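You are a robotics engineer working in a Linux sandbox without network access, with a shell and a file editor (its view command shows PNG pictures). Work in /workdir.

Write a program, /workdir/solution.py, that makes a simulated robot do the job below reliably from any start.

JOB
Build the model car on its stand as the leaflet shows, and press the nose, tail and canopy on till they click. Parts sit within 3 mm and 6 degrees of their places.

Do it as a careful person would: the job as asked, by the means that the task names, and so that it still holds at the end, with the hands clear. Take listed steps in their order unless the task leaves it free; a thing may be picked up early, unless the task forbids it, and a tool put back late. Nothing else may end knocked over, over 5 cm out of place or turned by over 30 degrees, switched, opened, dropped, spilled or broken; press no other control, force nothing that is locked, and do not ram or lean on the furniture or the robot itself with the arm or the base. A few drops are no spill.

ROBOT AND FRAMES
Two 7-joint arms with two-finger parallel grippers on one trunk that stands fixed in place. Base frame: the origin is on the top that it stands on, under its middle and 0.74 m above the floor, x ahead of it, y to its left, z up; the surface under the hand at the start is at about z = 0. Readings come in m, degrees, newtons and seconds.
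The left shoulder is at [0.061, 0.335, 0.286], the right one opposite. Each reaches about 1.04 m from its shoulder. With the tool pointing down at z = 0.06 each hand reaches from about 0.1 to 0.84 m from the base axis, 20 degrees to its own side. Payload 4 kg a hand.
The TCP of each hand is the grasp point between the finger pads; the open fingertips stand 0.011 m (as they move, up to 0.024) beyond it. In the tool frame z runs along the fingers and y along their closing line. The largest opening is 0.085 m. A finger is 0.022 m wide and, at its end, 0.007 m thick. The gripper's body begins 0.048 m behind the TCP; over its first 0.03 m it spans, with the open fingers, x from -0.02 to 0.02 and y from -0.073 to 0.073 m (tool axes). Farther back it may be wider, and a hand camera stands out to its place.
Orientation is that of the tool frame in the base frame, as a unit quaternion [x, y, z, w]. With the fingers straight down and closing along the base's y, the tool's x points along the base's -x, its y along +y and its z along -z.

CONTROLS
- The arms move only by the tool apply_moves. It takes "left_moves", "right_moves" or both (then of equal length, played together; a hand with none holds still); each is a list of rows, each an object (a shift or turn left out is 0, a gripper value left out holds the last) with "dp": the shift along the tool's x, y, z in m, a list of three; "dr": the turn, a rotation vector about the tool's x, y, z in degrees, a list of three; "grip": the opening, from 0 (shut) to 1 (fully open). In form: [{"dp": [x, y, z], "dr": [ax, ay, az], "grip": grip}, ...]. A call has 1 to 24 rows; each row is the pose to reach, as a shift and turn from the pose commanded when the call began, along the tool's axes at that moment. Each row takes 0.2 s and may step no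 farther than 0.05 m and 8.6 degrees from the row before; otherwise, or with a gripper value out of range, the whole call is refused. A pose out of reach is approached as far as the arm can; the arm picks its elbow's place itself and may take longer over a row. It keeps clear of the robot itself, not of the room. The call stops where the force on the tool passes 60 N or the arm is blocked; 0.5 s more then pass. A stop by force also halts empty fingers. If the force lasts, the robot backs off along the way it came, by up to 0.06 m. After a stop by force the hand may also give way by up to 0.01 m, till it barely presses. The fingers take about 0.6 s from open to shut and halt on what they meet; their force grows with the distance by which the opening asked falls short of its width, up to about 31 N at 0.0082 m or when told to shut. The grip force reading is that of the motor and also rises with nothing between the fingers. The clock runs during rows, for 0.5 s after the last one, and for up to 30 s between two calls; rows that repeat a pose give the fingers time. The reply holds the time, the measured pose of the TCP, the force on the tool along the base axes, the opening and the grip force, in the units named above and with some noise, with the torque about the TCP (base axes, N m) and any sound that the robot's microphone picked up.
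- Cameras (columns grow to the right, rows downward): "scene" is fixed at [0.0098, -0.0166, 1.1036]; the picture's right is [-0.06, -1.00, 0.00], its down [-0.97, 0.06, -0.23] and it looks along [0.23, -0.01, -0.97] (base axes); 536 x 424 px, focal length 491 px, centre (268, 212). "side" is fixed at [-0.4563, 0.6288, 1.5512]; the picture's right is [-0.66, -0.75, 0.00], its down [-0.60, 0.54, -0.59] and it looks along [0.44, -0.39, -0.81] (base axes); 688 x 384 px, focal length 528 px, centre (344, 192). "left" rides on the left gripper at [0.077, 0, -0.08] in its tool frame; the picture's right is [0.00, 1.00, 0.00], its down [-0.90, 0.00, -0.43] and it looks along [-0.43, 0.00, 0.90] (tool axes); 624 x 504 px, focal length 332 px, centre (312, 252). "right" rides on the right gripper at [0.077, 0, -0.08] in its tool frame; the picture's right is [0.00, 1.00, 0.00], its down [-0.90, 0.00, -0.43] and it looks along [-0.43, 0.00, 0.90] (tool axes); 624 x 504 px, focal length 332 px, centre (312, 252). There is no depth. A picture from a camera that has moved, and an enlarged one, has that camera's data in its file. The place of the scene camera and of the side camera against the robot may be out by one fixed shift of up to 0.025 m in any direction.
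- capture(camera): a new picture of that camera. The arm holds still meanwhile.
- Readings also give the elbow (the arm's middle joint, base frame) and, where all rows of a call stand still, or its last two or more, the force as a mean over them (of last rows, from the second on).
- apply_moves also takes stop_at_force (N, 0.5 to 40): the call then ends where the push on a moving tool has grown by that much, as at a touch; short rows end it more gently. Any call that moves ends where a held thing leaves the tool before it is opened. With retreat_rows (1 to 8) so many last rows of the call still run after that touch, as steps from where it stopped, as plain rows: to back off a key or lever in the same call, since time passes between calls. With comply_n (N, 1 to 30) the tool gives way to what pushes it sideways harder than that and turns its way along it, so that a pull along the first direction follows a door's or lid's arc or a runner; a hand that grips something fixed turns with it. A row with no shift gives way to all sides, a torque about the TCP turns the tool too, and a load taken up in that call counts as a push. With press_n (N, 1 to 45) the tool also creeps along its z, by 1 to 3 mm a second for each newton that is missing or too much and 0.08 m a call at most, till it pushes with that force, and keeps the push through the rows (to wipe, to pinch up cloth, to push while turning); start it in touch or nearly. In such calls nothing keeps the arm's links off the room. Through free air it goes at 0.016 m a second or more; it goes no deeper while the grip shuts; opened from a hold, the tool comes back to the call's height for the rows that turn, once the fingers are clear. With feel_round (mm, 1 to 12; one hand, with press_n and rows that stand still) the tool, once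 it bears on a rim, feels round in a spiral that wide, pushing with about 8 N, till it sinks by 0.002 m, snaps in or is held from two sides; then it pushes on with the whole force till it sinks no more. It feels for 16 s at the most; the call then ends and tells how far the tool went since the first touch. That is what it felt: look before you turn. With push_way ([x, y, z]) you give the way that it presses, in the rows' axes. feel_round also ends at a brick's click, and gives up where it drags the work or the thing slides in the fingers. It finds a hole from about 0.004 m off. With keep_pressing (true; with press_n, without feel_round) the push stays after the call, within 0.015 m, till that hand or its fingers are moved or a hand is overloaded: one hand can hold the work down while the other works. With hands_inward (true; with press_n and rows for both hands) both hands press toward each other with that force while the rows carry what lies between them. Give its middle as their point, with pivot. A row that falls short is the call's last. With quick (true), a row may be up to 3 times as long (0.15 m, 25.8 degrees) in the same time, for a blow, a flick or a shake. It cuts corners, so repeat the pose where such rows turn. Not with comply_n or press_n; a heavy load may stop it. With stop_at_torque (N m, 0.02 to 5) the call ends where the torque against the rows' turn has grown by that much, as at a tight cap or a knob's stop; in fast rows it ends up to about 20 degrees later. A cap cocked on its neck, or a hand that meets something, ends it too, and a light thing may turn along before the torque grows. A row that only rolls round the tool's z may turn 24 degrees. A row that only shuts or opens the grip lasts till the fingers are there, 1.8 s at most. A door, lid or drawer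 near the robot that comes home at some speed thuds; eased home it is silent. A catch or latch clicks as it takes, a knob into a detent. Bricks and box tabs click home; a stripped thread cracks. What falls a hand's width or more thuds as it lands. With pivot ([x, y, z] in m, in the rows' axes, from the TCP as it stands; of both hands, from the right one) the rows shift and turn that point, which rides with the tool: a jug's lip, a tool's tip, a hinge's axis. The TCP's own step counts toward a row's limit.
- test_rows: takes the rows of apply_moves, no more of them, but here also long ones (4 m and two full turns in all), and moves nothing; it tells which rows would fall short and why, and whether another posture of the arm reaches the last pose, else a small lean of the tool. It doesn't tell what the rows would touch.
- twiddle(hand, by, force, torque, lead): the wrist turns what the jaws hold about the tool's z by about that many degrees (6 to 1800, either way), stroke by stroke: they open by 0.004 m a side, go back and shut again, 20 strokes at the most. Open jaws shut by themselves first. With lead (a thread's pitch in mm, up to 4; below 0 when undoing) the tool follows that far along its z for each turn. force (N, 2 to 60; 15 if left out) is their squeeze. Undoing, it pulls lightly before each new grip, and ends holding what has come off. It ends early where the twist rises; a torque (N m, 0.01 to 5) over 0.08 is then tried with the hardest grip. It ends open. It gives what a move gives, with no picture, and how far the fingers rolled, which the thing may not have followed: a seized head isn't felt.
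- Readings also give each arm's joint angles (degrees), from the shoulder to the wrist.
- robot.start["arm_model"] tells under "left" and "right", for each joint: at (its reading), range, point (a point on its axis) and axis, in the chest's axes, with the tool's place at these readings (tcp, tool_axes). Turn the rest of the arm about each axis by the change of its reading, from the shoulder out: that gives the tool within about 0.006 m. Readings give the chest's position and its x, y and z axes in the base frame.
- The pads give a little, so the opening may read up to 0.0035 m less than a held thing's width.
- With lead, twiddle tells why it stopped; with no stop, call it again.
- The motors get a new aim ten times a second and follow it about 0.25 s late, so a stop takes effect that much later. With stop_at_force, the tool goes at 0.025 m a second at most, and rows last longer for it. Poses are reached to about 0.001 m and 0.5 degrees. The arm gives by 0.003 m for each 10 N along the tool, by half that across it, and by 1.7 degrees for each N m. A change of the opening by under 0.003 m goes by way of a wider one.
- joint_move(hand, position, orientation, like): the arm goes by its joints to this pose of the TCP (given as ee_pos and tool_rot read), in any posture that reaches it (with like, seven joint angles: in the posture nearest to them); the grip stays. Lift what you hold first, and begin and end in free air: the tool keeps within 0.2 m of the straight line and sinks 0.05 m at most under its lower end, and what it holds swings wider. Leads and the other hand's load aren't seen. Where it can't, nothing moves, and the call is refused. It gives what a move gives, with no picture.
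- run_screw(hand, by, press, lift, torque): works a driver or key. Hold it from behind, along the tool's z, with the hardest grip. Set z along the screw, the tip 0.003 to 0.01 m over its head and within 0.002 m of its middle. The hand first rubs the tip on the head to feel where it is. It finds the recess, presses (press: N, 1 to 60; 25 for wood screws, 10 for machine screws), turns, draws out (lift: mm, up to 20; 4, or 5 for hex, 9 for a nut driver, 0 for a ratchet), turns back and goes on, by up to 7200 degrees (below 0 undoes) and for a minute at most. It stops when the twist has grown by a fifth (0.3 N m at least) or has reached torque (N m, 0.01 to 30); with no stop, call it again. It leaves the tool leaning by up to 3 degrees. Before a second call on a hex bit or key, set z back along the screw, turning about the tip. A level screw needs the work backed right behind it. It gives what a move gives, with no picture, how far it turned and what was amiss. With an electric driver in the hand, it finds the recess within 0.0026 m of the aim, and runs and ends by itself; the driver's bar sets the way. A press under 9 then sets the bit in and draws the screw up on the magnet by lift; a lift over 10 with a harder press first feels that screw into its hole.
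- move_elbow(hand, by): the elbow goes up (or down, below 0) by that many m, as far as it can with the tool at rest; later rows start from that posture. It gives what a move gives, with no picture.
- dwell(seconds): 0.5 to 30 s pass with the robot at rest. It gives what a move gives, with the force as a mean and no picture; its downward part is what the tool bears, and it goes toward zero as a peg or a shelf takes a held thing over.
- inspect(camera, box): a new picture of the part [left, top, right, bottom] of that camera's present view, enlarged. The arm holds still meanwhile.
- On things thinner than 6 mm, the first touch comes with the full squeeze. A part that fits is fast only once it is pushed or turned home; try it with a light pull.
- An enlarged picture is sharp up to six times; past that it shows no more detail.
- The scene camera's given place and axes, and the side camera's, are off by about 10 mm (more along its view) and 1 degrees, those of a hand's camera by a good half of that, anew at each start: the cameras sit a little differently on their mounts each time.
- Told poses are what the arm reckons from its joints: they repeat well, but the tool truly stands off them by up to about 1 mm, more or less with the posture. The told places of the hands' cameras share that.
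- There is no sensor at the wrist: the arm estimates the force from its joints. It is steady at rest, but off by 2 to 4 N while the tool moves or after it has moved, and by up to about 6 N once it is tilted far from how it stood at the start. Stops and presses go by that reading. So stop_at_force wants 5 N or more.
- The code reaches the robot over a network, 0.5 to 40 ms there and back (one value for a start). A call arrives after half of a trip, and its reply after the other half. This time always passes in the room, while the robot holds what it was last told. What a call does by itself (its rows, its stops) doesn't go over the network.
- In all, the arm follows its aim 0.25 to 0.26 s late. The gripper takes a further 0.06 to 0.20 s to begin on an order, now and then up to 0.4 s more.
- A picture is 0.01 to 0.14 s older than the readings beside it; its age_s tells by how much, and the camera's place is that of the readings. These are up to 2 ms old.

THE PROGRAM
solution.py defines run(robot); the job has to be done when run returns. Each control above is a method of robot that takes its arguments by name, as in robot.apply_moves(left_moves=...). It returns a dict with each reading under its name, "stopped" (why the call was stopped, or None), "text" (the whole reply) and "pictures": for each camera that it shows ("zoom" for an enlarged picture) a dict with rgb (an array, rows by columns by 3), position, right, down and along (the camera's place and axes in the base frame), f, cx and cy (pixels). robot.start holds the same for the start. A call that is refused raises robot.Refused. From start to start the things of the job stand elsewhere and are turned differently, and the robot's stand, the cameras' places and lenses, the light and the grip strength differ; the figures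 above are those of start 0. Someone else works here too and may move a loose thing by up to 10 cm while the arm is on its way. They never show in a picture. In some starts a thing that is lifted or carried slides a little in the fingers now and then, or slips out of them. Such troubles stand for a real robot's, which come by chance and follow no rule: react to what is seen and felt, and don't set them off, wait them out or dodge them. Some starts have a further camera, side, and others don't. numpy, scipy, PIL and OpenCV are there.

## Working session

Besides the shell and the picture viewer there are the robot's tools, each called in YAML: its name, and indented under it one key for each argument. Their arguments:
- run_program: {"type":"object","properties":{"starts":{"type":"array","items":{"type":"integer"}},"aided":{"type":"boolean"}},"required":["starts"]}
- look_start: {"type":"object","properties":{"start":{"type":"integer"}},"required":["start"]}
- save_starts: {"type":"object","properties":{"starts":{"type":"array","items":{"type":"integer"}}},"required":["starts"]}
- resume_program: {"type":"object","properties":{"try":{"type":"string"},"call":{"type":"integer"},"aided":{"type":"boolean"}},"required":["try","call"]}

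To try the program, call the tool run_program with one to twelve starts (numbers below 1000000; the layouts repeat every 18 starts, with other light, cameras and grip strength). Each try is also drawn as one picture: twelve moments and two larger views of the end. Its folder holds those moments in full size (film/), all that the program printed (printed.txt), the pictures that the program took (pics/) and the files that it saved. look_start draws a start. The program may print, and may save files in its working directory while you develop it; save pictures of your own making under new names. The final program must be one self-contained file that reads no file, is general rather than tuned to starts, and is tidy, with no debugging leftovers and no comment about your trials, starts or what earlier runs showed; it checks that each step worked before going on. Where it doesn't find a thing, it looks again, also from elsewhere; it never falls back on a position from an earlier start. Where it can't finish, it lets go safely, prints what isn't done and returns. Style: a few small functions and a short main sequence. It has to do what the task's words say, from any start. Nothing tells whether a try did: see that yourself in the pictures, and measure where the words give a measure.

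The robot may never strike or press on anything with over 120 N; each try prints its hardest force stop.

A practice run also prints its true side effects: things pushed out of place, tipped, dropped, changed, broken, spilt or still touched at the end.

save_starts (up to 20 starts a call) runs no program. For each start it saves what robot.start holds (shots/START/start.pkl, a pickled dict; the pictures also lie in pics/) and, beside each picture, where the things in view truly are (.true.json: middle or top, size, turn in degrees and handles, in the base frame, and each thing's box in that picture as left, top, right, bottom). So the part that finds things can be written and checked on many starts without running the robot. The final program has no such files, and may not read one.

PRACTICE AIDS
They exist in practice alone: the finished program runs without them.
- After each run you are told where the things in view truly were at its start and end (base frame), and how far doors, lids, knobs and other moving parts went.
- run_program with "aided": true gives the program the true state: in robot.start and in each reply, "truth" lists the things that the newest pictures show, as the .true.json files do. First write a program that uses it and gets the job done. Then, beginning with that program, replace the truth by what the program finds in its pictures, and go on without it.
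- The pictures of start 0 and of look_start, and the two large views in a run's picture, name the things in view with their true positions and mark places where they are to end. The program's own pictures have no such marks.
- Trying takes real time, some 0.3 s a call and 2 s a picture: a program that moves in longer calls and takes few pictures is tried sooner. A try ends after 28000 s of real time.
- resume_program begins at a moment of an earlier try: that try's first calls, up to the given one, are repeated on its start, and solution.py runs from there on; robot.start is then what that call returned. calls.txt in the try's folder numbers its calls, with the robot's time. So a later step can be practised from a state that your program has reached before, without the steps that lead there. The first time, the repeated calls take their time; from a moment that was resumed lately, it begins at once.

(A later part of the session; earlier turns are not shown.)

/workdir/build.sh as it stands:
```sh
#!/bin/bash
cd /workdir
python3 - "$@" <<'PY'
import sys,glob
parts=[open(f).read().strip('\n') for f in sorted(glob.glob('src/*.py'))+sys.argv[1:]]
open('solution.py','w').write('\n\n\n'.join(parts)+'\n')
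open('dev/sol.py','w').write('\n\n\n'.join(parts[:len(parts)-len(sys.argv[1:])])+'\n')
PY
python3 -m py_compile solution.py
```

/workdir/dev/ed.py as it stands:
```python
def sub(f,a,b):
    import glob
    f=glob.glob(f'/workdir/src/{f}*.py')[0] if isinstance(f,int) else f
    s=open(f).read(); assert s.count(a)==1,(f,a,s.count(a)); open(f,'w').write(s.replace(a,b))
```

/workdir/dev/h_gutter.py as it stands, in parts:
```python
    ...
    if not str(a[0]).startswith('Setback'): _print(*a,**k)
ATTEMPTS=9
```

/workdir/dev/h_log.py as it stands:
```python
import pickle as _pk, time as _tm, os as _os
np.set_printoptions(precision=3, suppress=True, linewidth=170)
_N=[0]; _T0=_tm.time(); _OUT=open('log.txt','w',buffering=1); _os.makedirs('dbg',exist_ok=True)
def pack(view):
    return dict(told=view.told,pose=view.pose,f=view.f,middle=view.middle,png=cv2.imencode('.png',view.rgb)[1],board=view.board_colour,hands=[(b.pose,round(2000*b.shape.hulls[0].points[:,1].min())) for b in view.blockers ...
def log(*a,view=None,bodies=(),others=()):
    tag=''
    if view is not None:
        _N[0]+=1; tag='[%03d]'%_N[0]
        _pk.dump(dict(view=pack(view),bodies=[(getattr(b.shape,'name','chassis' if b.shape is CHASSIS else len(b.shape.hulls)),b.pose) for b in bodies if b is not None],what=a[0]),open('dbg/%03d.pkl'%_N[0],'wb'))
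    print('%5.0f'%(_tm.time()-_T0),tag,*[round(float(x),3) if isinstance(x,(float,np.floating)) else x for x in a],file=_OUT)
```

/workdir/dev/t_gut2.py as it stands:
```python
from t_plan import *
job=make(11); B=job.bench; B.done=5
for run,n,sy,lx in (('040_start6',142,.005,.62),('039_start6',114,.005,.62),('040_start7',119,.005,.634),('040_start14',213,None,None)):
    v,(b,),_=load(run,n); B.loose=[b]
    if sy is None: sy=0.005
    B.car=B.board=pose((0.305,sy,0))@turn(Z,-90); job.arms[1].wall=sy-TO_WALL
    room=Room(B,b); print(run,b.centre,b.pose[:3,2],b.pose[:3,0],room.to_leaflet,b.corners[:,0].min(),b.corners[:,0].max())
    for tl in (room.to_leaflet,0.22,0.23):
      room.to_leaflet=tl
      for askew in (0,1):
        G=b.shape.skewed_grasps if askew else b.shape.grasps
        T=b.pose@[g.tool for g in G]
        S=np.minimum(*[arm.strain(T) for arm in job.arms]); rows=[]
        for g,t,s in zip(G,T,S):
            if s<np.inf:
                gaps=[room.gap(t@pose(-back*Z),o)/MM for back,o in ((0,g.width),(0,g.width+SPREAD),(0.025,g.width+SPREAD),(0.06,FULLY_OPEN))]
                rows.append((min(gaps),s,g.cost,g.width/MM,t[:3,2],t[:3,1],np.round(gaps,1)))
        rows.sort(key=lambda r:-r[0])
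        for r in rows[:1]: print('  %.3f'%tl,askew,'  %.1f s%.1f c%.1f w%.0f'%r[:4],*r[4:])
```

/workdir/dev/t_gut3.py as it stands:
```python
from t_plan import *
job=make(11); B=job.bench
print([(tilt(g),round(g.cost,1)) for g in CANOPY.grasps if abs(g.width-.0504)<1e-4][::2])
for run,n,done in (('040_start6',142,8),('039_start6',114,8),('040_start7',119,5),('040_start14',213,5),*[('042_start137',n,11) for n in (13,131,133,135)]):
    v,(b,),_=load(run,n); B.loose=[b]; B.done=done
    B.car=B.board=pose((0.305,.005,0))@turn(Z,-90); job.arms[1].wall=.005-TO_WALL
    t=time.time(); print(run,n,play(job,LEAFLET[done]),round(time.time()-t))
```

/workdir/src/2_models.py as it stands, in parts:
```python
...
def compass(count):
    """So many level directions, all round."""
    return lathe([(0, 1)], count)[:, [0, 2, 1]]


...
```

run_program:
  starts: [1,137,6,7]
  aided: true

```text
start 1: the program ran to its end; ended at 991 s after 514 calls; force stops 0; side effects: none; picture: runs/045_start1/film.png
truly, at the start (base frame, m): wheel set middle [0.425, 0.311, 0.029], turned -90.0 degrees; model seat middle [0.414, 0.232, 0.027], turned -123.0 degrees; side panel middle [0.362, -0.195, 0.03], turned 0.0 degrees; wheel set middle [0.288, 0.47, 0.018], turned 62.0 degrees; model seat middle [0.377, 0.387, 0.015], turned 167.0 degrees; side panel middle [0.436, -0.025, 0.03], turned 163.0 degrees; battery block middle [0.451, 0.373, 0.012], turned 57.0 degrees; cabin floor middle [0.431, 0.122, 0.02], turned -170.0 degrees; dashboard middle [0.327, 0.202, 0.022], turned 14.0 degrees; rear wing middle [0.41, -0.348, 0.021], turned -170.0 degrees; car nose middle [0.176, -0.135, 0.026], turned 19.0 degrees; car tail middle [0.182, -0.281, 0.029],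 turned 178.0 degrees; canopy middle [0.214, -0.419, 0.025], turned 84.0 degrees; chassis stand middle [0.305, -0.045, 0.04], turned -90.0 degrees; coupe board middle [0.345, -0.045, 0.008], turned -90.0 degrees; car leaflet middle [0.634, -0.008, 0.133], turned -90.0 degrees
truly, at the end (base frame, m): wheel set middle [0.306, -0.118, 0.046], turned 90.0 degrees; model seat middle [0.293, -0.032, 0.073], turned -90.0 degrees; side panel middle [0.267, -0.046, 0.058], turned -90.0 degrees; wheel set middle [0.305, 0.027, 0.046], turned 90.0 degrees; model seat middle [0.317, -0.032, 0.073], turned -90.0 degrees; side panel middle [0.343, -0.045, 0.058], turned 90.0 degrees; battery block middle [0.305, -0.046, 0.045], turned -90.0 degrees; cabin floor middle [0.305, -0.045, 0.058], turned -90.0 degrees; dashboard middle [0.305, -0.075, 0.068], turned -90.0 degrees; rear wing middle [0.305, 0.048, 0.084], turned -90.0 degrees; car nose middle [0.305, -0.125, 0.058], turned -90.0 degrees; car tail middle [0.305, 0.033, 0.061], turned -90.0 degrees; canopy middle [0.305, -0.046, 0.083], turned -90.0 degrees; green t-shirt middle [0.627, 0.329, 0.046], its own corners (two of the hem, then the upper outer ends) [[0.725, 0.286, 0.002], [0.693, 0.305, 0.002], [0.724, 0.369, 0.031], [0.723, 0.355, 0.004]], the middle of its top edge [0.568, 0.35, 0.079], 13% lying open; orange t-shirt middle [0.615, -0.402, 0.044], its own corners (two of the hem, then the upper outer ends) [[0.521, -0.41, 0.003], [0.625, -0.383, 0.002], [0.534, -0.531, 0.012], [0.546, -0.343, 0.001]], the middle of its top edge [0.725, -0.434, 0.004], 12% lying open
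0 the canopy cannot be gripped where it lies
30 the canopy was not caught
held left 0.0536 [-0.71   0.001 -0.704]
60 the canopy is no longer there
held right 0.0504 [-0.264  0.001 -0.965]

start 137: the program ran to its end; ended at 849 s after 460 calls; force stops 0; side effects: none; picture: runs/045_start137/film.png
truly, at the start (base frame, m): wheel set middle [0.452, 0.183, 0.03], turned 68.0 degrees; model seat middle [0.214, 0.433, 0.009], turned -172.0 degrees; side panel middle [0.219, 0.175, 0.03], turned -176.0 degrees; wheel set middle [0.44, 0.258, 0.03], turned 95.0 degrees; model seat middle [0.21, -0.025, 0.027], turned 148.0 degrees; side panel middle [0.432, -0.103, 0.03], turned -30.0 degrees; battery block middle [0.339, 0.317, 0.017], turned 117.0 degrees; cabin floor middle [0.38, 0.456, 0.008], turned 96.0 degrees; dashboard middle [0.201, 0.357, 0.022], turned -34.0 degrees; rear wing middle [0.464, -0.33, 0.021], turned -113.0 degrees; car nose middle [0.16, -0.177, 0.025], turned -49.0 degrees; car tail middle [0.344, -0.328, 0.033], turned 75.0 degrees; canopy middle [0.187, -0.345, 0.025], turned -80.0 degrees; car leaflet middle [0.62, 0.005, 0.133], turned -90.0 degrees; chassis stand middle [0.305, 0.005, 0.04], turned -90.0 degrees; coupe board middle [0.345, 0.005, 0.008], turned -90.0 degrees
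truly, at the end (base frame, m): wheel set middle [0.306, -0.066, 0.046], turned 90.0 degrees; model seat middle [0.294, 0.019, 0.073], turned -90.0 degrees; side panel middle [0.267, 0.006, 0.058], turned -90.0 degrees; wheel set middle [0.305, 0.078, 0.046], turned 90.0 degrees; model seat middle [0.317, 0.02, 0.073], turned -90.0 degrees; side panel middle [0.343, 0.006, 0.058], turned 90.0 degrees; battery block middle [0.305, 0.006, 0.045], turned -90.0 degrees; cabin floor middle [0.305, 0.006, 0.058], turned -90.0 degrees; dashboard middle [0.306, -0.024, 0.068], turned -89.0 degrees; rear wing middle [0.305, 0.099, 0.084], turned -90.0 degrees; car nose middle [0.305, -0.073, 0.058], turned -90.0 degrees; car tail middle [0.305, 0.085, 0.061], turned -90.0 degrees; canopy middle [0.305, 0.006, 0.083], turned -90.0 degrees; green t-shirt middle [0.626, 0.379, 0.046], its own corners (two of the hem, then the upper outer ends) [[0.725, 0.337, 0.002], [0.693, 0.355, 0.002], [0.723, 0.419, 0.031], [0.722, 0.405, 0.004]], the middle of its top edge [0.568, 0.401, 0.079], 13% lying open; orange t-shirt middle [0.615, -0.352, 0.044], its own corners (two of the hem, then the upper outer ends) [[0.521, -0.36, 0.003], [0.626, -0.333, 0.002], [0.534, -0.481, 0.012], [0.546, -0.292, 0.001]], the middle of its top edge [0.725, -0.384, 0.004], 12% lying open
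The car is built.

start 6: the program ran to its end; ended at 1050 s after 412 calls; force stops 0; side effects: none; picture: runs/045_start6/film.png
truly, at the start (base frame, m): wheel set middle [0.393, 0.418, 0.024], turned 61.0 degrees; model seat middle [0.393, -0.028, 0.027], turned 81.0 degrees; side panel middle [0.439, 0.139, 0.03], turned 159.0 degrees; wheel set middle [0.179, 0.218, 0.024], turned 55.0 degrees; model seat middle [0.208, -0.123, 0.027], turned 30.0 degrees; side panel middle [0.493, -0.051, 0.03], turned -80.0 degrees; battery block middle [0.313, 0.426, 0.011], turned 90.0 degrees; cabin floor middle [0.146, 0.06, 0.014], turned -140.0 degrees; dashboard middle [0.437, 0.192, 0.022], turned -94.0 degrees; rear wing middle [0.467, -0.201, 0.021], turned -106.0 degrees; car nose middle [0.144, -0.217, 0.018], turned -87.0 degrees; car tail middle [0.319, -0.213, 0.033], turned -42.0 degrees; canopy middle [0.396, -0.43, 0.021], turned -8.0 degrees; green t-shirt middle [0.626, 0.379, 0.046], its own corners (two of the hem, then the upper outer ends) [[0.725, 0.337, 0.002], [0.693, 0.355, 0.002], [0.723, 0.419, 0.031], [0.722, 0.405, 0.004]], the middle of its top edge [0.568, 0.401, 0.079], 13% lying open; car leaflet middle [0.62, 0.005, 0.133], turned -90.0 degrees; chassis stand middle [0.305, 0.005, 0.04], turned -90.0 degrees
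truly, at the end (base frame, m): wheel set middle [0.305, -0.067, 0.046], turned -90.0 degrees; model seat middle [0.294, 0.019, 0.073], turned -90.0 degrees; side panel middle [0.51, 0.053, 0.013], turned 90.0 degrees; wheel set middle [0.305, 0.077, 0.046], turned 90.0 degrees; model seat middle [0.316, 0.019, 0.073], turned -91.0 degrees; side panel middle [0.343, 0.005, 0.058], turned 90.0 degrees; battery block middle [0.305, 0.005, 0.045], turned 90.0 degrees; cabin floor middle [0.305, 0.006, 0.058], turned -90.0 degrees; dashboard middle [0.305, -0.024, 0.068], turned -90.0 degrees; rear wing middle [0.465, -0.2, 0.021], turned -107.0 degrees; car nose middle [0.144, -0.217, 0.018], turned -87.0 degrees; car tail middle [0.319, -0.213, 0.033], turned -42.0 degrees; canopy middle [0.396, -0.43, 0.021], turned -8.0 degrees; green t-shirt middle [0.626, 0.379, 0.046], its own corners (two of the hem, then the upper outer ends) [[0.725, 0.337, 0.002], [0.693, 0.355, 0.002], [0.723, 0.419, 0.031], [0.722, 0.405, 0.004]], the middle of its top edge [0.568, 0.401, 0.079], 13% lying open; orange t-shirt middle [0.615, -0.352, 0.044], its own corners (two of the hem, then the upper outer ends) [[0.521, -0.36, 0.003], [0.626, -0.333, 0.002], [0.534, -0.481, 0.012], [0.546, -0.292, 0.001]], the middle of its top edge [0.725, -0.384, 0.004], 12% lying open
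Stopped: the side panel cannot be gripped where it lies. Not mounted: side panel, nose, tail, canopy, rear wing.

start 7: the program ran to its end; ended at 613 s after 333 calls; force stops 0; side effects: none; picture: runs/045_start7/film.png
truly, at the start (base frame, m): wheel set middle [0.48, 0.398, 0.024], turned -12.0 degrees; model seat middle [0.359, 0.219, 0.027], turned 111.0 degrees; side panel middle [0.474, 0.075, 0.03], turned -115.0 degrees; wheel set middle [0.331, 0.305, 0.03], turned -96.0 degrees; model seat middle [0.409, 0.339, 0.027], turned 153.0 degrees; side panel middle [0.434, 0.249, 0.03], turned -109.0 degrees; battery block middle [0.177, 0.061, 0.012], turned -49.0 degrees; cabin floor middle [0.293, 0.438, 0.015], turned 136.0 degrees; dashboard middle [0.134, 0.231, 0.01], turned 172.0 degrees; rear wing middle [0.359, -0.322, 0.021], turned 58.0 degrees; car nose middle [0.375, -0.231, 0.03], turned -104.0 degrees; car tail middle [0.181, -0.09, 0.029], turned -169.0 degrees; canopy middle [0.177, -0.295, 0.024], turned 24.0 degrees; car leaflet middle [0.634, 0.018, 0.133], turned -90.0 degrees; chassis stand middle [0.305, 0.005, 0.04], turned -90.0 degrees; coupe board middle [0.345, 0.005, 0.008], turned -90.0 degrees
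truly, at the end (base frame, m): wheel set middle [0.305, -0.067, 0.046], turned -90.0 degrees; model seat middle [0.52, -0.125, 0.009], turned -90.0 degrees; side panel middle [0.474, 0.075, 0.03], turned -115.0 degrees; wheel set middle [0.305, 0.077, 0.046], turned 90.0 degrees; model seat middle [0.316, 0.018, 0.073], turned -90.0 degrees; side panel middle [0.434, 0.249, 0.03], turned -109.0 degrees; battery block middle [0.305, 0.005, 0.045], turned 90.0 degrees; cabin floor middle [0.305, 0.005, 0.058], turned -90.0 degrees; dashboard middle [0.134, 0.231, 0.01], turned 172.0 degrees; rear wing middle [0.359, -0.322, 0.021], turned 58.0 degrees; car nose middle [0.375, -0.231, 0.03], turned -104.0 degrees; car tail middle [0.181, -0.09, 0.029], turned -169.0 degrees; canopy middle [0.177, -0.295, 0.024], turned 24.0 degrees; green t-shirt middle [0.626, 0.379, 0.046], its own corners (two of the hem, then the upper outer ends) [[0.725, 0.337, 0.002], [0.693, 0.355, 0.002], [0.723, 0.419, 0.031], [0.722, 0.405, 0.004]], the middle of its top edge [0.568, 0.401, 0.079], 13% lying open; orange t-shirt middle [0.615, -0.352, 0.044], its own corners (two of the hem, then the upper outer ends) [[0.521, -0.36, 0.003], [0.626, -0.333, 0.002], [0.534, -0.481, 0.012], [0.546, -0.292, 0.001]], the middle of its top edge [0.725, -0.384, 0.004], 12% lying open
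Stopped: the seat cannot be gripped where it lies. Not mounted: seat, dashboard, side panel, side panel, nose, tail, canopy, rear wing.
```

```bash
cd /workdir && cp dev/final_041.py solution.py; f() { sed -E 's/ +/ /g; s/\[ /[/g; s/ \]/]/g' | cut -c1-120; }; grep -E "PLAN canopy|gripped|SETBACK|DRAG|dragged|found canopy" runs/045_start1/log.txt | head -24 | f; echo; grep -A12 "PLAN canopy" runs/045_start137/log.txt | grep -E "PLAN|gripped|held|before" | head -6 | f;  for s in 6 7; do echo "== $s"; tac runs/045_start$s/log.txt | sed '/DROP/q' | tac | grep -E "DRAG|dragged|DROP|SETBACK|PLAN|found|gripped|short|before" | f | awk '!($3=="found" && $0 ~ / 0\.[0-3][0-9]* \[/)' | head -24; done
```

```text
 89 [014] found canopy 0.789 [0.214 -0.419 0.026] [0.132 -0.16 0.978]
 135 DRAG left canopy [0.214 -0.419 0.026] [-0. -0.1 0.] [-0. -0.5 -0.866]
 149 dragged [-2.192 -102.487 -5.355] [-0.5 -0.6 2.1]
 162 [033] found canopy 0.224 [0.217 -0.496 0.027] [0. 0.965 -0.261]
 189 [038] found canopy 0.923 [0.21 -0.502 0.015] [0. 0. 1.]
 189 PLAN canopy left 17.903 0.05 [-0.499 0. -0.867] 0 207.2
 202 gripped 0.0 0.05 16.4 [-0.4 -1.2 3.4] [0.983 0.706 1.278]
 215 [042] found canopy 0.179 [0.179 -0.537 0.027] [-0. -0.965 -0.261]
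 238 [047] found canopy 0.932 [0.173 -0.529 0.015] [0. 0. 1.]
 238 PLAN canopy left 17.106 0.05 [-0.706 0. -0.708] 0 287.0
 251 gripped 0.054 0.05 26.7 [-0.3 -3. 3.7] [-0.891 -0.311 0.23]
 265 PLAN canopy right 17.224 0.05 [-0.866 0. -0.501] 0 295.7
 295 [055] found canopy 0.888 [0.329 -0.296 0.027] [-0. -0. 1.]
 295 PLAN canopy right 17.281 0.05 [-0.258 0. -0.966] 0 370.5
 305 gripped 0.05 0.05 26.5 [0.7 -0.2 1.] [0.077 0.392 0.269]
 327 gripped 0.012 0.012 26.7 [-0.3 -0.2 -0.3] [0.122 -0.724 -0.095]
 358 gripped 0.012 0.012 27.1 [0.7 -1.5 0.5] [0.104 -0.401 0.674]
 382 gripped 0.036 0.036 27.1 [1.6 -0.8 0.4] [0.557 0.023 0.258]
 408 gripped 0.054 0.054 26.7 [-0.4 -1.2 -0.3] [-0.101 -0.011 0.068]
 433 gripped 0.007 0.007 26.5 [0.7 -2.5 0.1] [-0.593 -0.447 0.174]
 456 gripped 0.007 0.007 26.8 [1.3 -1.3 -0.3] [-0.084 -0.085 -0.234]
 479 gripped 0.048 0.048 26.6 [0.5 -0.9 -1.4] [-0.024 -0.042 0.132]
 514 gripped 0.016 0.016 26.5 [-0.8 -1.2 0.3] [0.499 0.379 -0.24]
 557 gripped 0.016 0.016 26.7 [2.1 0.1 -0.2] [0.093 0.294 0.459]

 599 PLAN canopy left 8.592 0.059 [0.68 -0.276 -0.679] 0 601.9
 609 [134] before pick 0.768 [0.363 -2.079 0.642] [-0.106 0.165 0.217]
 612 gripped 0.06 0.059 30.7 [-1.7 -0.6 2.5] [-1.235 0.066 0.768]
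 614 [135] held 0.873 [1.794 0.999 1.921] [-5.403 -1.123 3.092]
 614 [136] held 0.917 [-0.011 0.109 -0.006] [-0.03 0.002 -0.019]
 623 [137] held 0.877 [0.048 -0.243 0.041] [-0.072 0.078 -0.002]
== 6
 570 DROP side panel [0.499 0.055 0.074]
 570 SETBACK the side panel slipped out of the fingers
 586 [116] found side panel 0.83 [0.509 0.053 0.013] [0.003 -0.896 -0.443]
 598 [117] found side panel 0.832 [0.492 -0.05 0.03] [0. 0. 1.]
 599 PLAN side panel right 3.08 0.016 [0.001 0. -1.] 0 533.0
 611 [118] before pick 0.979 [0.298 -0.556 -0.] [-0. 0. -0.052]
 615 gripped 0.016 0.016 31.5 [-0.2 2.1 1.5] [-0.356 0.017 -0.641]
 663 SETBACK the side panel cannot be gripped where it lies
 681 [129] found side panel 0.85 [0.509 0.053 0.013] [0.006 -0.895 -0.446]
 694 SETBACK the side panel cannot be gripped where it lies
 706 [131] found side panel 0.821 [0.509 0.053 0.013] [0.006 -0.897 -0.442]
 718 SETBACK the side panel cannot be gripped where it lies
 731 [133] found side panel 0.834 [0.508 0.053 0.014] [0.008 -0.894 -0.448]
 744 SETBACK the side panel cannot be gripped where it lies
 756 [135] found side panel 0.82 [0.509 0.053 0.013] [0.007 -0.896 -0.444]
 769 SETBACK the side panel cannot be gripped where it lies
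 782 [137] found side panel 0.823 [0.509 0.053 0.013] [0.005 -0.896 -0.445]
 796 SETBACK the side panel cannot be gripped where it lies
 808 [139] found side panel 0.828 [0.509 0.053 0.013] [0.005 -0.896 -0.444]
 821 SETBACK the side panel cannot be gripped where it lies
 837 [141] found side panel 0.825 [0.509 0.053 0.013] [0.005 -0.896 -0.445]
 849 SETBACK the side panel cannot be gripped where it lies
 861 [143] found side panel 0.801 [0.509 0.053 0.014] [0.011 -0.896 -0.443]
 874 SETBACK the side panel cannot be gripped where it lies
== 7
 477 DROP seat [0.495 -0.116 0.041]
 477 SETBACK the seat slipped out of the fingers
 485 [112] found seat 0.814 [0.519 -0.125 0.009] [0. -1. -0.]
 486 SETBACK the seat cannot be gripped where it lies
 489 [114] found seat 0.829 [0.519 -0.124 0.009] [0. -1. -0.]
 490 SETBACK the seat cannot be gripped where it lies
 493 [116] found seat 0.815 [0.519 -0.124 0.009] [0. -1. -0.]
 493 SETBACK the seat cannot be gripped where it lies
 497 [118] found seat 0.817 [0.519 -0.124 0.009] [0. -1. -0.]
 497 SETBACK the seat cannot be gripped where it lies
 500 [120] found seat 0.836 [0.519 -0.124 0.009] [0. -1. -0.]
 501 SETBACK the seat cannot be gripped where it lies
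 505 [122] found seat 0.832 [0.519 -0.124 0.009] [0. -1. -0.]
 505 SETBACK the seat cannot be gripped where it lies
 508 [124] found seat 0.83 [0.519 -0.124 0.009] [0. -1. -0.]
 509 SETBACK the seat cannot be gripped where it lies
 513 [126] found seat 0.85 [0.519 -0.124 0.009] [0. -1. -0.]
 514 SETBACK the seat cannot be gripped where it lies
 517 [128] found seat 0.82 [0.519 -0.125 0.009] [0. -1. -0.]
 518 SETBACK the seat cannot be gripped where it lies
 521 [130] found seat 0.824 [0.519 -0.125 0.009] [0. -1. -0.]
 522 SETBACK the seat cannot be gripped where it lies
 527 [132] found seat 0.814 [0.519 -0.124 0.009] [0. -1. -0.]
 528 SETBACK the seat cannot be gripped where it lies
```

```bash
cd /workdir && cp src_041/2_models.py src/2_models.py && PYTHONPATH=dev python3 - <<'EOF'
from ed import sub
sub(7,"for length in (0.03, 0.06, 0.1) for way in compass(12)]","for length in (0.03, 0.06, 0.1) for way in compass(12)] + [length * Y for length in (0.2, -0.2, 0.3, -0.3)]")
EOF
./build.sh dev/h_log.py; cp dev/final_041.py solution.py; cd dev; sed -i "s/^for run,n,sy,lx in .*/for run,n,sy,lx in (('045_start6',143,.005,.62),('045_start7',132,.005,.634)):/" t_gut2.py; OMP_NUM_THREADS=1 python3 t_gut2.py; sed -i "s/^print.*//; s/^for run,n,done in (/for run,n,done in (('045_start6',143,8),('045_start7',132,5),/" t_gut3.py;  OMP_NUM_THREADS=1 python3 t_gut3.py; python3 show.py 045_start6 2 0.6 143r 045_start7:132r
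```

```text
045_start6 [0.509 0.053 0.014] [ 0.896 -0.    -0.443] [ 0.005 -1.     0.011] 0.21657439633490116 0.4902530941136209 0.5283213466187381
  0.217 0   -21.9 s5.4 c13.7 w16 [ 0.896  0.001 -0.443] [-0.443 -0.012 -0.896] [-15.  -15.7 -10.  -21.9]
  0.217 1   -7.9 s3.0 c8.1 w16 [ 0.639 -0.004 -0.77 ] [-0.77  -0.011 -0.639] [-5.6 -7.9 10.  10. ]
  0.220 0   -21.9 s5.4 c13.7 w16 [ 0.896  0.001 -0.443] [-0.443 -0.012 -0.896] [-15.  -15.7 -10.  -21.9]
  0.220 1   -7.9 s3.0 c8.1 w16 [ 0.639 -0.004 -0.77 ] [-0.77  -0.011 -0.639] [-5.6 -7.9 10.  10. ]
  0.230 0   -21.9 s5.4 c13.7 w16 [ 0.896  0.001 -0.443] [-0.443 -0.012 -0.896] [-15.  -15.7 -10.  -21.9]
  0.230 1   -0.9 s0.7 c9.5 w35 [-0.04  -0.011 -0.999] [ 0.999  0.004 -0.04 ] [ 0.7 -0.9 10.  10. ]
045_start7 [ 0.519 -0.124  0.009] [ 1.    -0.004 -0.   ] [-0.004 -1.     0.   ] 0.22747846646993797 0.5042814337399374 0.5344784665209106
  0.227 0   -30.2 s15.4 c3.3 w7 [-0.247 -0.077 -0.966] [-0.297  0.955 -0.   ] [-30.2 -30.2 -24.3 -16. ]
  0.227 1   -14.1 s4.9 c6.3 w7 [-0.105 -0.459 -0.882] [-0.372  0.841 -0.393] [-14.1 -14.1  -5.7   6.1]
  0.220 0   -37.7 s15.4 c3.3 w7 [-0.247 -0.077 -0.966] [-0.297  0.955 -0.   ] [-37.7 -37.7 -31.8 -23.5]
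  0.220 1   -21.5 s4.9 c6.3 w7 [-0.105 -0.459 -0.882] [-0.372  0.841 -0.393] [-21.5 -21.5 -13.1  -1.4]
  0.230 0   -27.7 s15.4 c3.3 w7 [-0.247 -0.077 -0.966] [-0.297  0.955 -0.   ] [-27.7 -27.7 -21.8 -13.5]
  0.230 1   -11.5 s4.9 c6.3 w7 [-0.105 -0.459 -0.882] [-0.372  0.841 -0.393] [-11.5 -11.5  -3.1   8.6]
045_start6 143 side :NONE!! 22
045_start7 132 seat:NONE!! 2
040_start6 142 side :SKEW3l90/14 down0 HANDl90/3>0/2 down1 r0/1 h5 7
039_start6 114 side :SKEW3r114/6 down-0 HANDr90/6>0/2 down1 l0/1 h5 10
040_start7 119 seat:SKEW2r78/7 down0 UPr62/4 down1 r18/1 h0 4
040_start14 213 seat:SHIFTl60/5 down0 UPl45/7 down1 r18/1 h0 2
042_start137 13 canop:SKEW1l47/9 down1 l0/2 h4 5
042_start137 131 canop:SKEW3l16/6 down1 l0/2 h4 2
042_start137 133 canop:DRAG UPl30/16 h5 2
042_start137 135 canop:NONE!! 4
```

View /workdir/v/a.png

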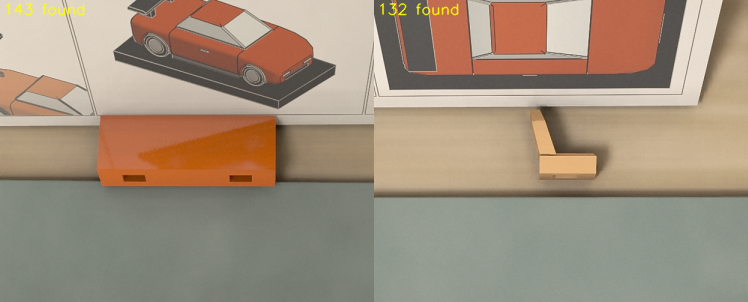

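```bash
cd /workdir && PYTHONPATH=dev python3 - <<'EOF'
from ed import sub
sub(7,"for length in (0.03, 0.06, 0.1) for way in compass(12)] + [length * Y for length in (0.2, -0.2, 0.3, -0.3)]","for length in (0.03, 0.06, 0.1) for way in compass(12)]")
sub(7,"+ 2 * leeway\n","+ 3 * leeway\n")
sub(2,"((8, 0, 5), Y, 18, 2.5)])","((8, 0, 5), Y, 18, 2.5),\n             ((9, 0, 4.75), Z, 9.5, 3, 10)])")
EOF
./build.sh dev/h_log.py; cp dev/final_041.py solution.py; cd dev; OMP_NUM_THREADS=1 python3 t_gut3.py | head -6; cd ..; sed -i 's/^ATTEMPTS=9/ATTEMPTS=12/' dev/h_gutter.py; ./build.sh dev/h_log.py dev/h_gutter.py
```

```text
045_start6 143 side :SKEW3l114/6 down-0 HANDl90/7>0/2 down1 r0/1 h5 17
045_start7 132 seat:SHIFTr90/20 down0 UPl62/3 down1 r18/1 h0 2
040_start6 142 side :SKEW3r74/7 down0 HANDr90/3>0/2 down1 l0/1 h5 8
039_start6 114 side :SKEW2r114/10 down-0 HANDr90/3>0/1 h5 9
040_start7 119 seat:SKEW1l90/19 down0 UPr62/4 down1 r18/1 h0 2
040_start14 213 seat:SHIFTl60/5 down0 UPl45/7 down1 r18/1 h0 2
```

run_program:
  starts: [6,7,10,11]
  aided: true

```text
start 6: the program ran to its end; ended at 1864 s after 856 calls; force stops 0; side effects: none; picture: runs/046_start6/film.png
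truly, at the start (base frame, m): wheel set middle [0.393, 0.418, 0.024], turned 61.0 degrees; model seat middle [0.393, -0.028, 0.027], turned 81.0 degrees; side panel middle [0.439, 0.139, 0.03], turned 159.0 degrees; wheel set middle [0.179, 0.218, 0.024], turned 55.0 degrees; model seat middle [0.208, -0.123, 0.027], turned 30.0 degrees; side panel middle [0.493, -0.051, 0.03], turned -80.0 degrees; battery block middle [0.313, 0.426, 0.011], turned 90.0 degrees; cabin floor middle [0.146, 0.06, 0.014], turned -140.0 degrees; dashboard middle [0.437, 0.192, 0.022], turned -94.0 degrees; rear wing middle [0.467, -0.201, 0.021], turned -106.0 degrees; car nose middle [0.144, -0.217, 0.018], turned -87.0 degrees; car tail middle [0.319, -0.213, 0.033], turned -42.0 degrees; canopy middle [0.396, -0.43, 0.021], turned -8.0 degrees; green t-shirt middle [0.626, 0.379, 0.046], its own corners (two of the hem, then the upper outer ends) [[0.725, 0.337, 0.002], [0.693, 0.355, 0.002], [0.723, 0.419, 0.031], [0.722, 0.405, 0.004]], the middle of its top edge [0.568, 0.401, 0.079], 13% lying open; car leaflet middle [0.62, 0.005, 0.133], turned -90.0 degrees; chassis stand middle [0.305, 0.005, 0.04], turned -90.0 degrees
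truly, at the end (base frame, m): wheel set middle [0.304, -0.066, 0.046], turned 91.0 degrees; model seat middle [0.294, 0.019, 0.073], turned -90.0 degrees; side panel middle [0.267, 0.006, 0.058], turned -90.0 degrees; wheel set middle [0.305, 0.078, 0.046], turned -90.0 degrees; model seat middle [0.316, 0.019, 0.073], turned -91.0 degrees; side panel middle [0.343, 0.006, 0.058], turned 90.0 degrees; battery block middle [0.305, 0.006, 0.045], turned -90.0 degrees; cabin floor middle [0.305, 0.006, 0.058], turned -90.0 degrees; dashboard middle [0.305, -0.024, 0.068], turned -90.0 degrees; rear wing middle [0.305, 0.099, 0.084], turned 90.0 degrees; car nose middle [0.305, -0.073, 0.058], turned -90.0 degrees; car tail middle [0.305, 0.085, 0.061], turned -90.0 degrees; canopy middle [0.305, 0.006, 0.083], turned -90.0 degrees; green t-shirt middle [0.626, 0.379, 0.046], its own corners (two of the hem, then the upper outer ends) [[0.725, 0.337, 0.002], [0.693, 0.355, 0.002], [0.723, 0.419, 0.031], [0.722, 0.405, 0.004]], the middle of its top edge [0.568, 0.401, 0.079], 13% lying open; orange t-shirt middle [0.615, -0.352, 0.044], its own corners (two of the hem, then the upper outer ends) [[0.521, -0.36, 0.003], [0.626, -0.333, 0.002], [0.534, -0.481, 0.012], [0.546, -0.292, 0.001]], the middle of its top edge [0.725, -0.384, 0.004], 12% lying open
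The car is built.

start 7: the program ran to its end; ended at 1402 s after 662 calls; force stops 0; side effects: none; picture: runs/046_start7/film.png
truly, at the start (base frame, m): wheel set middle [0.48, 0.398, 0.024], turned -12.0 degrees; model seat middle [0.359, 0.219, 0.027], turned 111.0 degrees; side panel middle [0.474, 0.075, 0.03], turned -115.0 degrees; wheel set middle [0.331, 0.305, 0.03], turned -96.0 degrees; model seat middle [0.409, 0.339, 0.027], turned 153.0 degrees; side panel middle [0.434, 0.249, 0.03], turned -109.0 degrees; battery block middle [0.177, 0.061, 0.012], turned -49.0 degrees; cabin floor middle [0.293, 0.438, 0.015], turned 136.0 degrees; dashboard middle [0.134, 0.231, 0.01], turned 172.0 degrees; rear wing middle [0.359, -0.322, 0.021], turned 58.0 degrees; car nose middle [0.375, -0.231, 0.03], turned -104.0 degrees; car tail middle [0.181, -0.09, 0.029], turned -169.0 degrees; canopy middle [0.177, -0.295, 0.024], turned 24.0 degrees; car leaflet middle [0.634, 0.018, 0.133], turned -90.0 degrees; chassis stand middle [0.305, 0.005, 0.04], turned -90.0 degrees; coupe board middle [0.345, 0.005, 0.008], turned -90.0 degrees
truly, at the end (base frame, m): wheel set middle [0.305, -0.067, 0.046], turned 90.0 degrees; model seat middle [0.294, 0.018, 0.073], turned -90.0 degrees; side panel middle [0.267, 0.005, 0.058], turned -90.0 degrees; wheel set middle [0.305, 0.077, 0.046], turned 90.0 degrees; model seat middle [0.316, 0.018, 0.073], turned -90.0 degrees; side panel middle [0.343, 0.005, 0.058], turned 90.0 degrees; battery block middle [0.305, 0.005, 0.045], turned 90.0 degrees; cabin floor middle [0.305, 0.005, 0.058], turned -90.0 degrees; dashboard middle [0.305, -0.025, 0.068], turned -90.0 degrees; rear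 wing middle [0.305, 0.099, 0.084], turned -90.0 degrees; car nose middle [0.305, -0.074, 0.058], turned -90.0 degrees; car tail middle [0.305, 0.084, 0.061], turned -90.0 degrees; canopy middle [0.305, 0.005, 0.083], turned -90.0 degrees; green t-shirt middle [0.626, 0.379, 0.046], its own corners (two of the hem, then the upper outer ends) [[0.725, 0.337, 0.002], [0.693, 0.355, 0.002], [0.723, 0.419, 0.031], [0.722, 0.405, 0.004]], the middle of its top edge [0.568, 0.401, 0.079], 13% lying open; orange t-shirt middle [0.615, -0.352, 0.044], its own corners (two of the hem, then the upper outer ends) [[0.521, -0.36, 0.003], [0.626, -0.333, 0.002], [0.534, -0.481, 0.012], [0.546, -0.292, 0.001]], the middle of its top edge [0.725, -0.384, 0.004], 12% lying open
The car is built.

start 10: the program ran to its end; ended at 2195 s after 863 calls; force stops 0; side effects: none; picture: runs/046_start10/film.png
truly, at the start (base frame, m): wheel set middle [0.388, 0.454, 0.018], turned 103.0 degrees; model seat middle [0.466, 0.432, 0.009], turned -172.0 degrees; side panel middle [0.169, 0.054, 0.025], turned 159.0 degrees; wheel set middle [0.212, 0.4, 0.024], turned 92.0 degrees; model seat middle [0.164, -0.051, 0.014], turned 27.0 degrees; side panel middle [0.488, -0.094, 0.03], turned -79.0 degrees; battery block middle [0.085, 0.122, 0.005], turned -172.0 degrees; cabin floor middle [0.269, 0.243, 0.02], turned 20.0 degrees; dashboard middle [0.415, 0.242, 0.022], turned -43.0 degrees; rear wing middle [0.384, -0.384, 0.016], turned 6.0 degrees; car nose middle [0.207, -0.201, 0.03], turned 144.0 degrees; car tail middle [0.422, -0.148, 0.033], turned -173.0 degrees; canopy middle [0.208, -0.394, 0.024], turned 30.0 degrees; car leaflet middle [0.619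, 0.017, 0.133], turned -90.0 degrees; green t-shirt middle [0.626, 0.379, 0.046], its own corners (two of the hem, then the upper outer ends) [[0.725, 0.337, 0.002], [0.693, 0.355, 0.002], [0.723, 0.419, 0.031], [0.722, 0.405, 0.004]], the middle of its top edge [0.568, 0.401, 0.079], 13% lying open; coupe board middle [0.345, 0.005, 0.008], turned -90.0 degrees
truly, at the end (base frame, m): wheel set middle [0.496, -0.084, 0.053], turned -22.0 degrees; model seat middle [0.466, 0.432, 0.009], turned -172.0 degrees; side panel middle [0.169, 0.054, 0.025], turned 159.0 degrees; wheel set middle [0.304, -0.066, 0.046], turned 90.0 degrees; model seat middle [0.164, -0.051, 0.014], turned 27.0 degrees; side panel middle [0.487, -0.094, 0.03], turned -79.0 degrees; battery block middle [0.085, 0.122, 0.005], turned -172.0 degrees; cabin floor middle [0.269, 0.243, 0.02], turned 20.0 degrees; dashboard middle [0.415, 0.242, 0.022], turned -43.0 degrees; rear wing middle [0.384, -0.384, 0.016], turned 6.0 degrees; car nose middle [0.207, -0.201, 0.03], turned 144.0 degrees; car tail middle [0.422, -0.148, 0.033], turned -173.0 degrees; canopy middle [0.208, -0.394, 0.024], turned 30.0 degrees; green t-shirt middle [0.626, 0.379, 0.046], its own corners (two of the hem, then the upper outer ends) [[0.725, 0.337, 0.002], [0.693, 0.355, 0.002], [0.723, 0.419, 0.031], [0.722, 0.405, 0.004]], the middle of its top edge [0.568, 0.401, 0.079], 13% lying open; orange t-shirt middle [0.615, -0.352, 0.044], its own corners (two of the hem, then the upper outer ends) [[0.521, -0.36, 0.003], [0.626, -0.333, 0.002], [0.534, -0.481, 0.012], [0.546, -0.292, 0.001]], the middle of its top edge [0.725, -0.384, 0.004], 12% lying open
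Stopped: the wheel set does not sit in its place. Not mounted: wheel set, battery block, cabin floor, seat, seat, dashboard, side panel, side panel, nose, tail, canopy, rear wing.

start 11: the program ran to its end; ended at 1864 s after 824 calls; force stops 0; side effects: none; picture: runs/046_start11/film.png
truly, at the start (base frame, m): wheel set middle [0.452, 0.183, 0.03], turned 68.0 degrees; model seat middle [0.214, 0.433, 0.009], turned -172.0 degrees; side panel middle [0.219, 0.175, 0.03], turned -176.0 degrees; wheel set middle [0.44, 0.258, 0.03], turned 95.0 degrees; model seat middle [0.21, -0.025, 0.027], turned 148.0 degrees; side panel middle [0.432, -0.103, 0.03], turned -30.0 degrees; battery block middle [0.339, 0.317, 0.017], turned 117.0 degrees; cabin floor middle [0.38, 0.456, 0.008], turned 96.0 degrees; dashboard middle [0.201, 0.357, 0.022], turned -34.0 degrees; rear wing middle [0.464, -0.33, 0.021], turned -113.0 degrees; car nose middle [0.16, -0.177, 0.025], turned -49.0 degrees; car tail middle [0.344, -0.328, 0.033], turned 75.0 degrees; canopy middle [0.187, -0.345, 0.025], turned -80.0 degrees; car leaflet middle [0.62, 0.005, 0.133], turned -90.0 degrees; chassis stand middle [0.305, 0.005, 0.04], turned -90.0 degrees; coupe board middle [0.345, 0.005, 0.008], turned -90.0 degrees
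truly, at the end (base frame, m): wheel set middle [0.305, -0.067, 0.046], turned -90.0 degrees; model seat middle [0.294, 0.018, 0.073], turned -90.0 degrees; side panel middle [0.267, 0.005, 0.058], turned -90.0 degrees; wheel set middle [0.305, 0.077, 0.046], turned -91.0 degrees; model seat middle [0.317, 0.018, 0.073], turned -90.0 degrees; side panel middle [0.343, 0.005, 0.058], turned 90.0 degrees; battery block middle [0.305, 0.005, 0.045], turned 90.0 degrees; cabin floor middle [0.305, 0.005, 0.058], turned -90.0 degrees; dashboard middle [0.305, -0.025, 0.068], turned -90.0 degrees; rear wing middle [0.305, 0.099, 0.084], turned -90.0 degrees; car nose middle [0.305, -0.074, 0.058], turned -90.0 degrees; car tail middle [0.305, 0.084, 0.061], turned -90.0 degrees; canopy middle [0.305, 0.005, 0.083], turned -90.0 degrees; orange t-shirt middle [0.615, -0.352, 0.044], its own corners (two of the hem, then the upper outer ends) [[0.521, -0.36, 0.003], [0.626, -0.333, 0.002], [0.534, -0.481, 0.012], [0.546, -0.292, 0.001]], the middle of its top edge [0.725, -0.384, 0.004], 12% lying open; green t-shirt middle [0.626, 0.379, 0.045], its own corners (two of the hem, then the upper outer ends) [[0.725, 0.337, 0.002], [0.693, 0.355, 0.002], [0.723, 0.419, 0.031], [0.722, 0.405, 0.004]], the middle of its top edge [0.566, 0.402, 0.078], 13% lying open
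The car is built.
```

```bash
cd /workdir && cp dev/final_041.py solution.py; f() { sed -E 's/ +/ /g; s/\[ /[/g; s/ \]/]/g' | cut -c1-110; }; for s in 6 7 11; do echo "== $s  drops $(grep -c DROP runs/046_start$s/log.txt)"; grep -E "SETBACK|DRAG|wide" runs/046_start$s/log.txt | grep -v slipped | f | head -20; done; echo == 10; tac runs/046_start10/log.txt | sed '/DROP/q' | tac | grep -E "DRAG|dragged|DROP|SETBACK|PLAN|found wheel|gripped|short|before" | f | head -20
```

```text
== 6  drops 8
 119 SETBACK the views of the chassis do not agree
 805 wide [0.065 -0.576 0.628] [0.362 -0.498 0.261] [0.004 -0.034 -0.999] [88.6 -36.6 83.1 109.1 39. 79. -14.8
 805 SETBACK stopped in row 21 (right hand): the arm was blocked (upper arm on something outside); the command
 879 SETBACK the right arm refused: it found no way there; nothing moved
 942 wide [0.015 -0.559 0.636] [0.348 -0.439 0.243] [0.224 -0.075 -0.972] [76.7 -34.4 64.6 127. -136.6 -63.2 1
 942 SETBACK stopped in row 24 (right hand): the arm was blocked (upper arm on something outside); the command
 968 SETBACK the nose lies otherwise
 1147 SETBACK the tail was not caught
 1246 wide [0.252 -0.565 0.577] [0.398 -0.304 0.131] [-0.253 0.429 -0.867] [-49.3 46.9 -55.9 105.8 -166.9 -60.
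 1246 SETBACK stopped in row 11 (right hand): the arm was blocked (upper arm on something outside); the comman
 1248 wide [0.236 -0.568 0.585] [0.398 -0.298 0.171] [-0.253 0.408 -0.877] [-51.8 45.4 -64.3 103.6 -165. -66.8
 1250 wide [0.234 -0.525 0.616] [0.398 -0.298 0.171] [-0.253 0.408 -0.877] [-46.5 39. -52.2 103.8 -174.4 -65.2
 1251 wide [0.234 -0.525 0.616] [0.398 -0.298 0.171] [-0.253 0.408 -0.877] [-46.5 39.1 -52.2 103.8 -174.4 -65.
 1252 wide [0.234 -0.525 0.616] [0.398 -0.298 0.171] [-0.253 0.408 -0.877] [-46.5 39.1 -52.2 103.8 -174.4 -65.
 1253 wide [0.234 -0.525 0.616] [0.398 -0.298 0.171] [-0.253 0.408 -0.877] [-46.5 39.1 -52.2 103.8 -174.4 -65.
 1254 wide [0.234 -0.525 0.616] [0.398 -0.298 0.171] [-0.253 0.408 -0.877] [-46.5 39.1 -52.2 103.8 -174.4 -65.
 1255 wide [0.224 -0.542 0.61] [0.398 -0.298 0.193] [-0.253 0.408 -0.877] [-50.5 40.3 -60.3 102. -171. -69.1 1
 1437 SETBACK the rear wing cannot be gripped where it lies
== 7  drops 7
 760 SETBACK the side panel cannot be gripped where it lies
 846 SETBACK the side panel lies otherwise
== 11  drops 5
 366 SETBACK the cabin floor does not sit in its place
 468 SETBACK the seat was not caught
 679 SETBACK the side panel lies otherwise
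 1181 SETBACK the canopy is no longer there
 1295 SETBACK the canopy is no longer there
 1313 SETBACK the canopy is no longer there
 1396 SETBACK the canopy is no longer there
== 10
 171 DROP wheel set [0.496 -0.088 0.06]
 171 SETBACK the wheel set slipped out of the fingers
 197 [035] found wheel set 0.182 [0.499 -0.082 0.03] [-0. 0. 1.]
 208 [037] found wheel set 0.279 [0.495 -0.084 0.052] [0.025 0.561 0.827]
 234 [042] found wheel set 0.258 [0.498 -0.093 0.029] [0. -0. 1.]
 241 [044] found wheel set 0.219 [0.499 -0.086 0.03] [-0. 0. 1.]
 261 [050] found wheel set 0.196 [0.515 -0.069 0.03] [0. -0. 1.]
 269 [053] found wheel set 0.404 [0.503 -0.093 0.03] [0. 0. 1.]
 278 [055] found wheel set 0.281 [0.506 -0.083 0.029] [-0. 0. 1.]
 300 [061] found wheel set 0.154 [0.538 0.16 0.018] [-0. -0. 1.]
 314 [063] found wheel set 0.171 [0.535 -0.322 0.019] [-0. -0. 1.]
 324 [064] found wheel set 0.161 [0.53 -0.363 0.017] [-0. 0. 1.]
 333 [065] found wheel set 0.154 [0.53 -0.361 0.017] [0. -0. 1.]
 348 [067] found wheel set 0.193 [0.529 0.154 0.048] [0.017 0.913 0.409]
 358 [068] found wheel set 0.347 [0.495 -0.084 0.051] [0.067 -0.562 0.825]
 368 [069] found wheel set 0.109 [0.262 -0.073 0.068] [-0. -0. 1.]
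 382 [071] found wheel set 0.305 [0.495 -0.084 0.052] [0.034 -0.562 0.826]
 400 [074] found wheel set 0.199 [0.545 -0.481 0.048] [-0.001 -0.932 0.362]
 411 [075] found wheel set 0.182 [0.527 -0.36 0.018] [-0. -0. 1.]
 421 [076] found wheel set 0.154 [0.527 -0.323 0.048] [0.003 -0.97 0.245]
```

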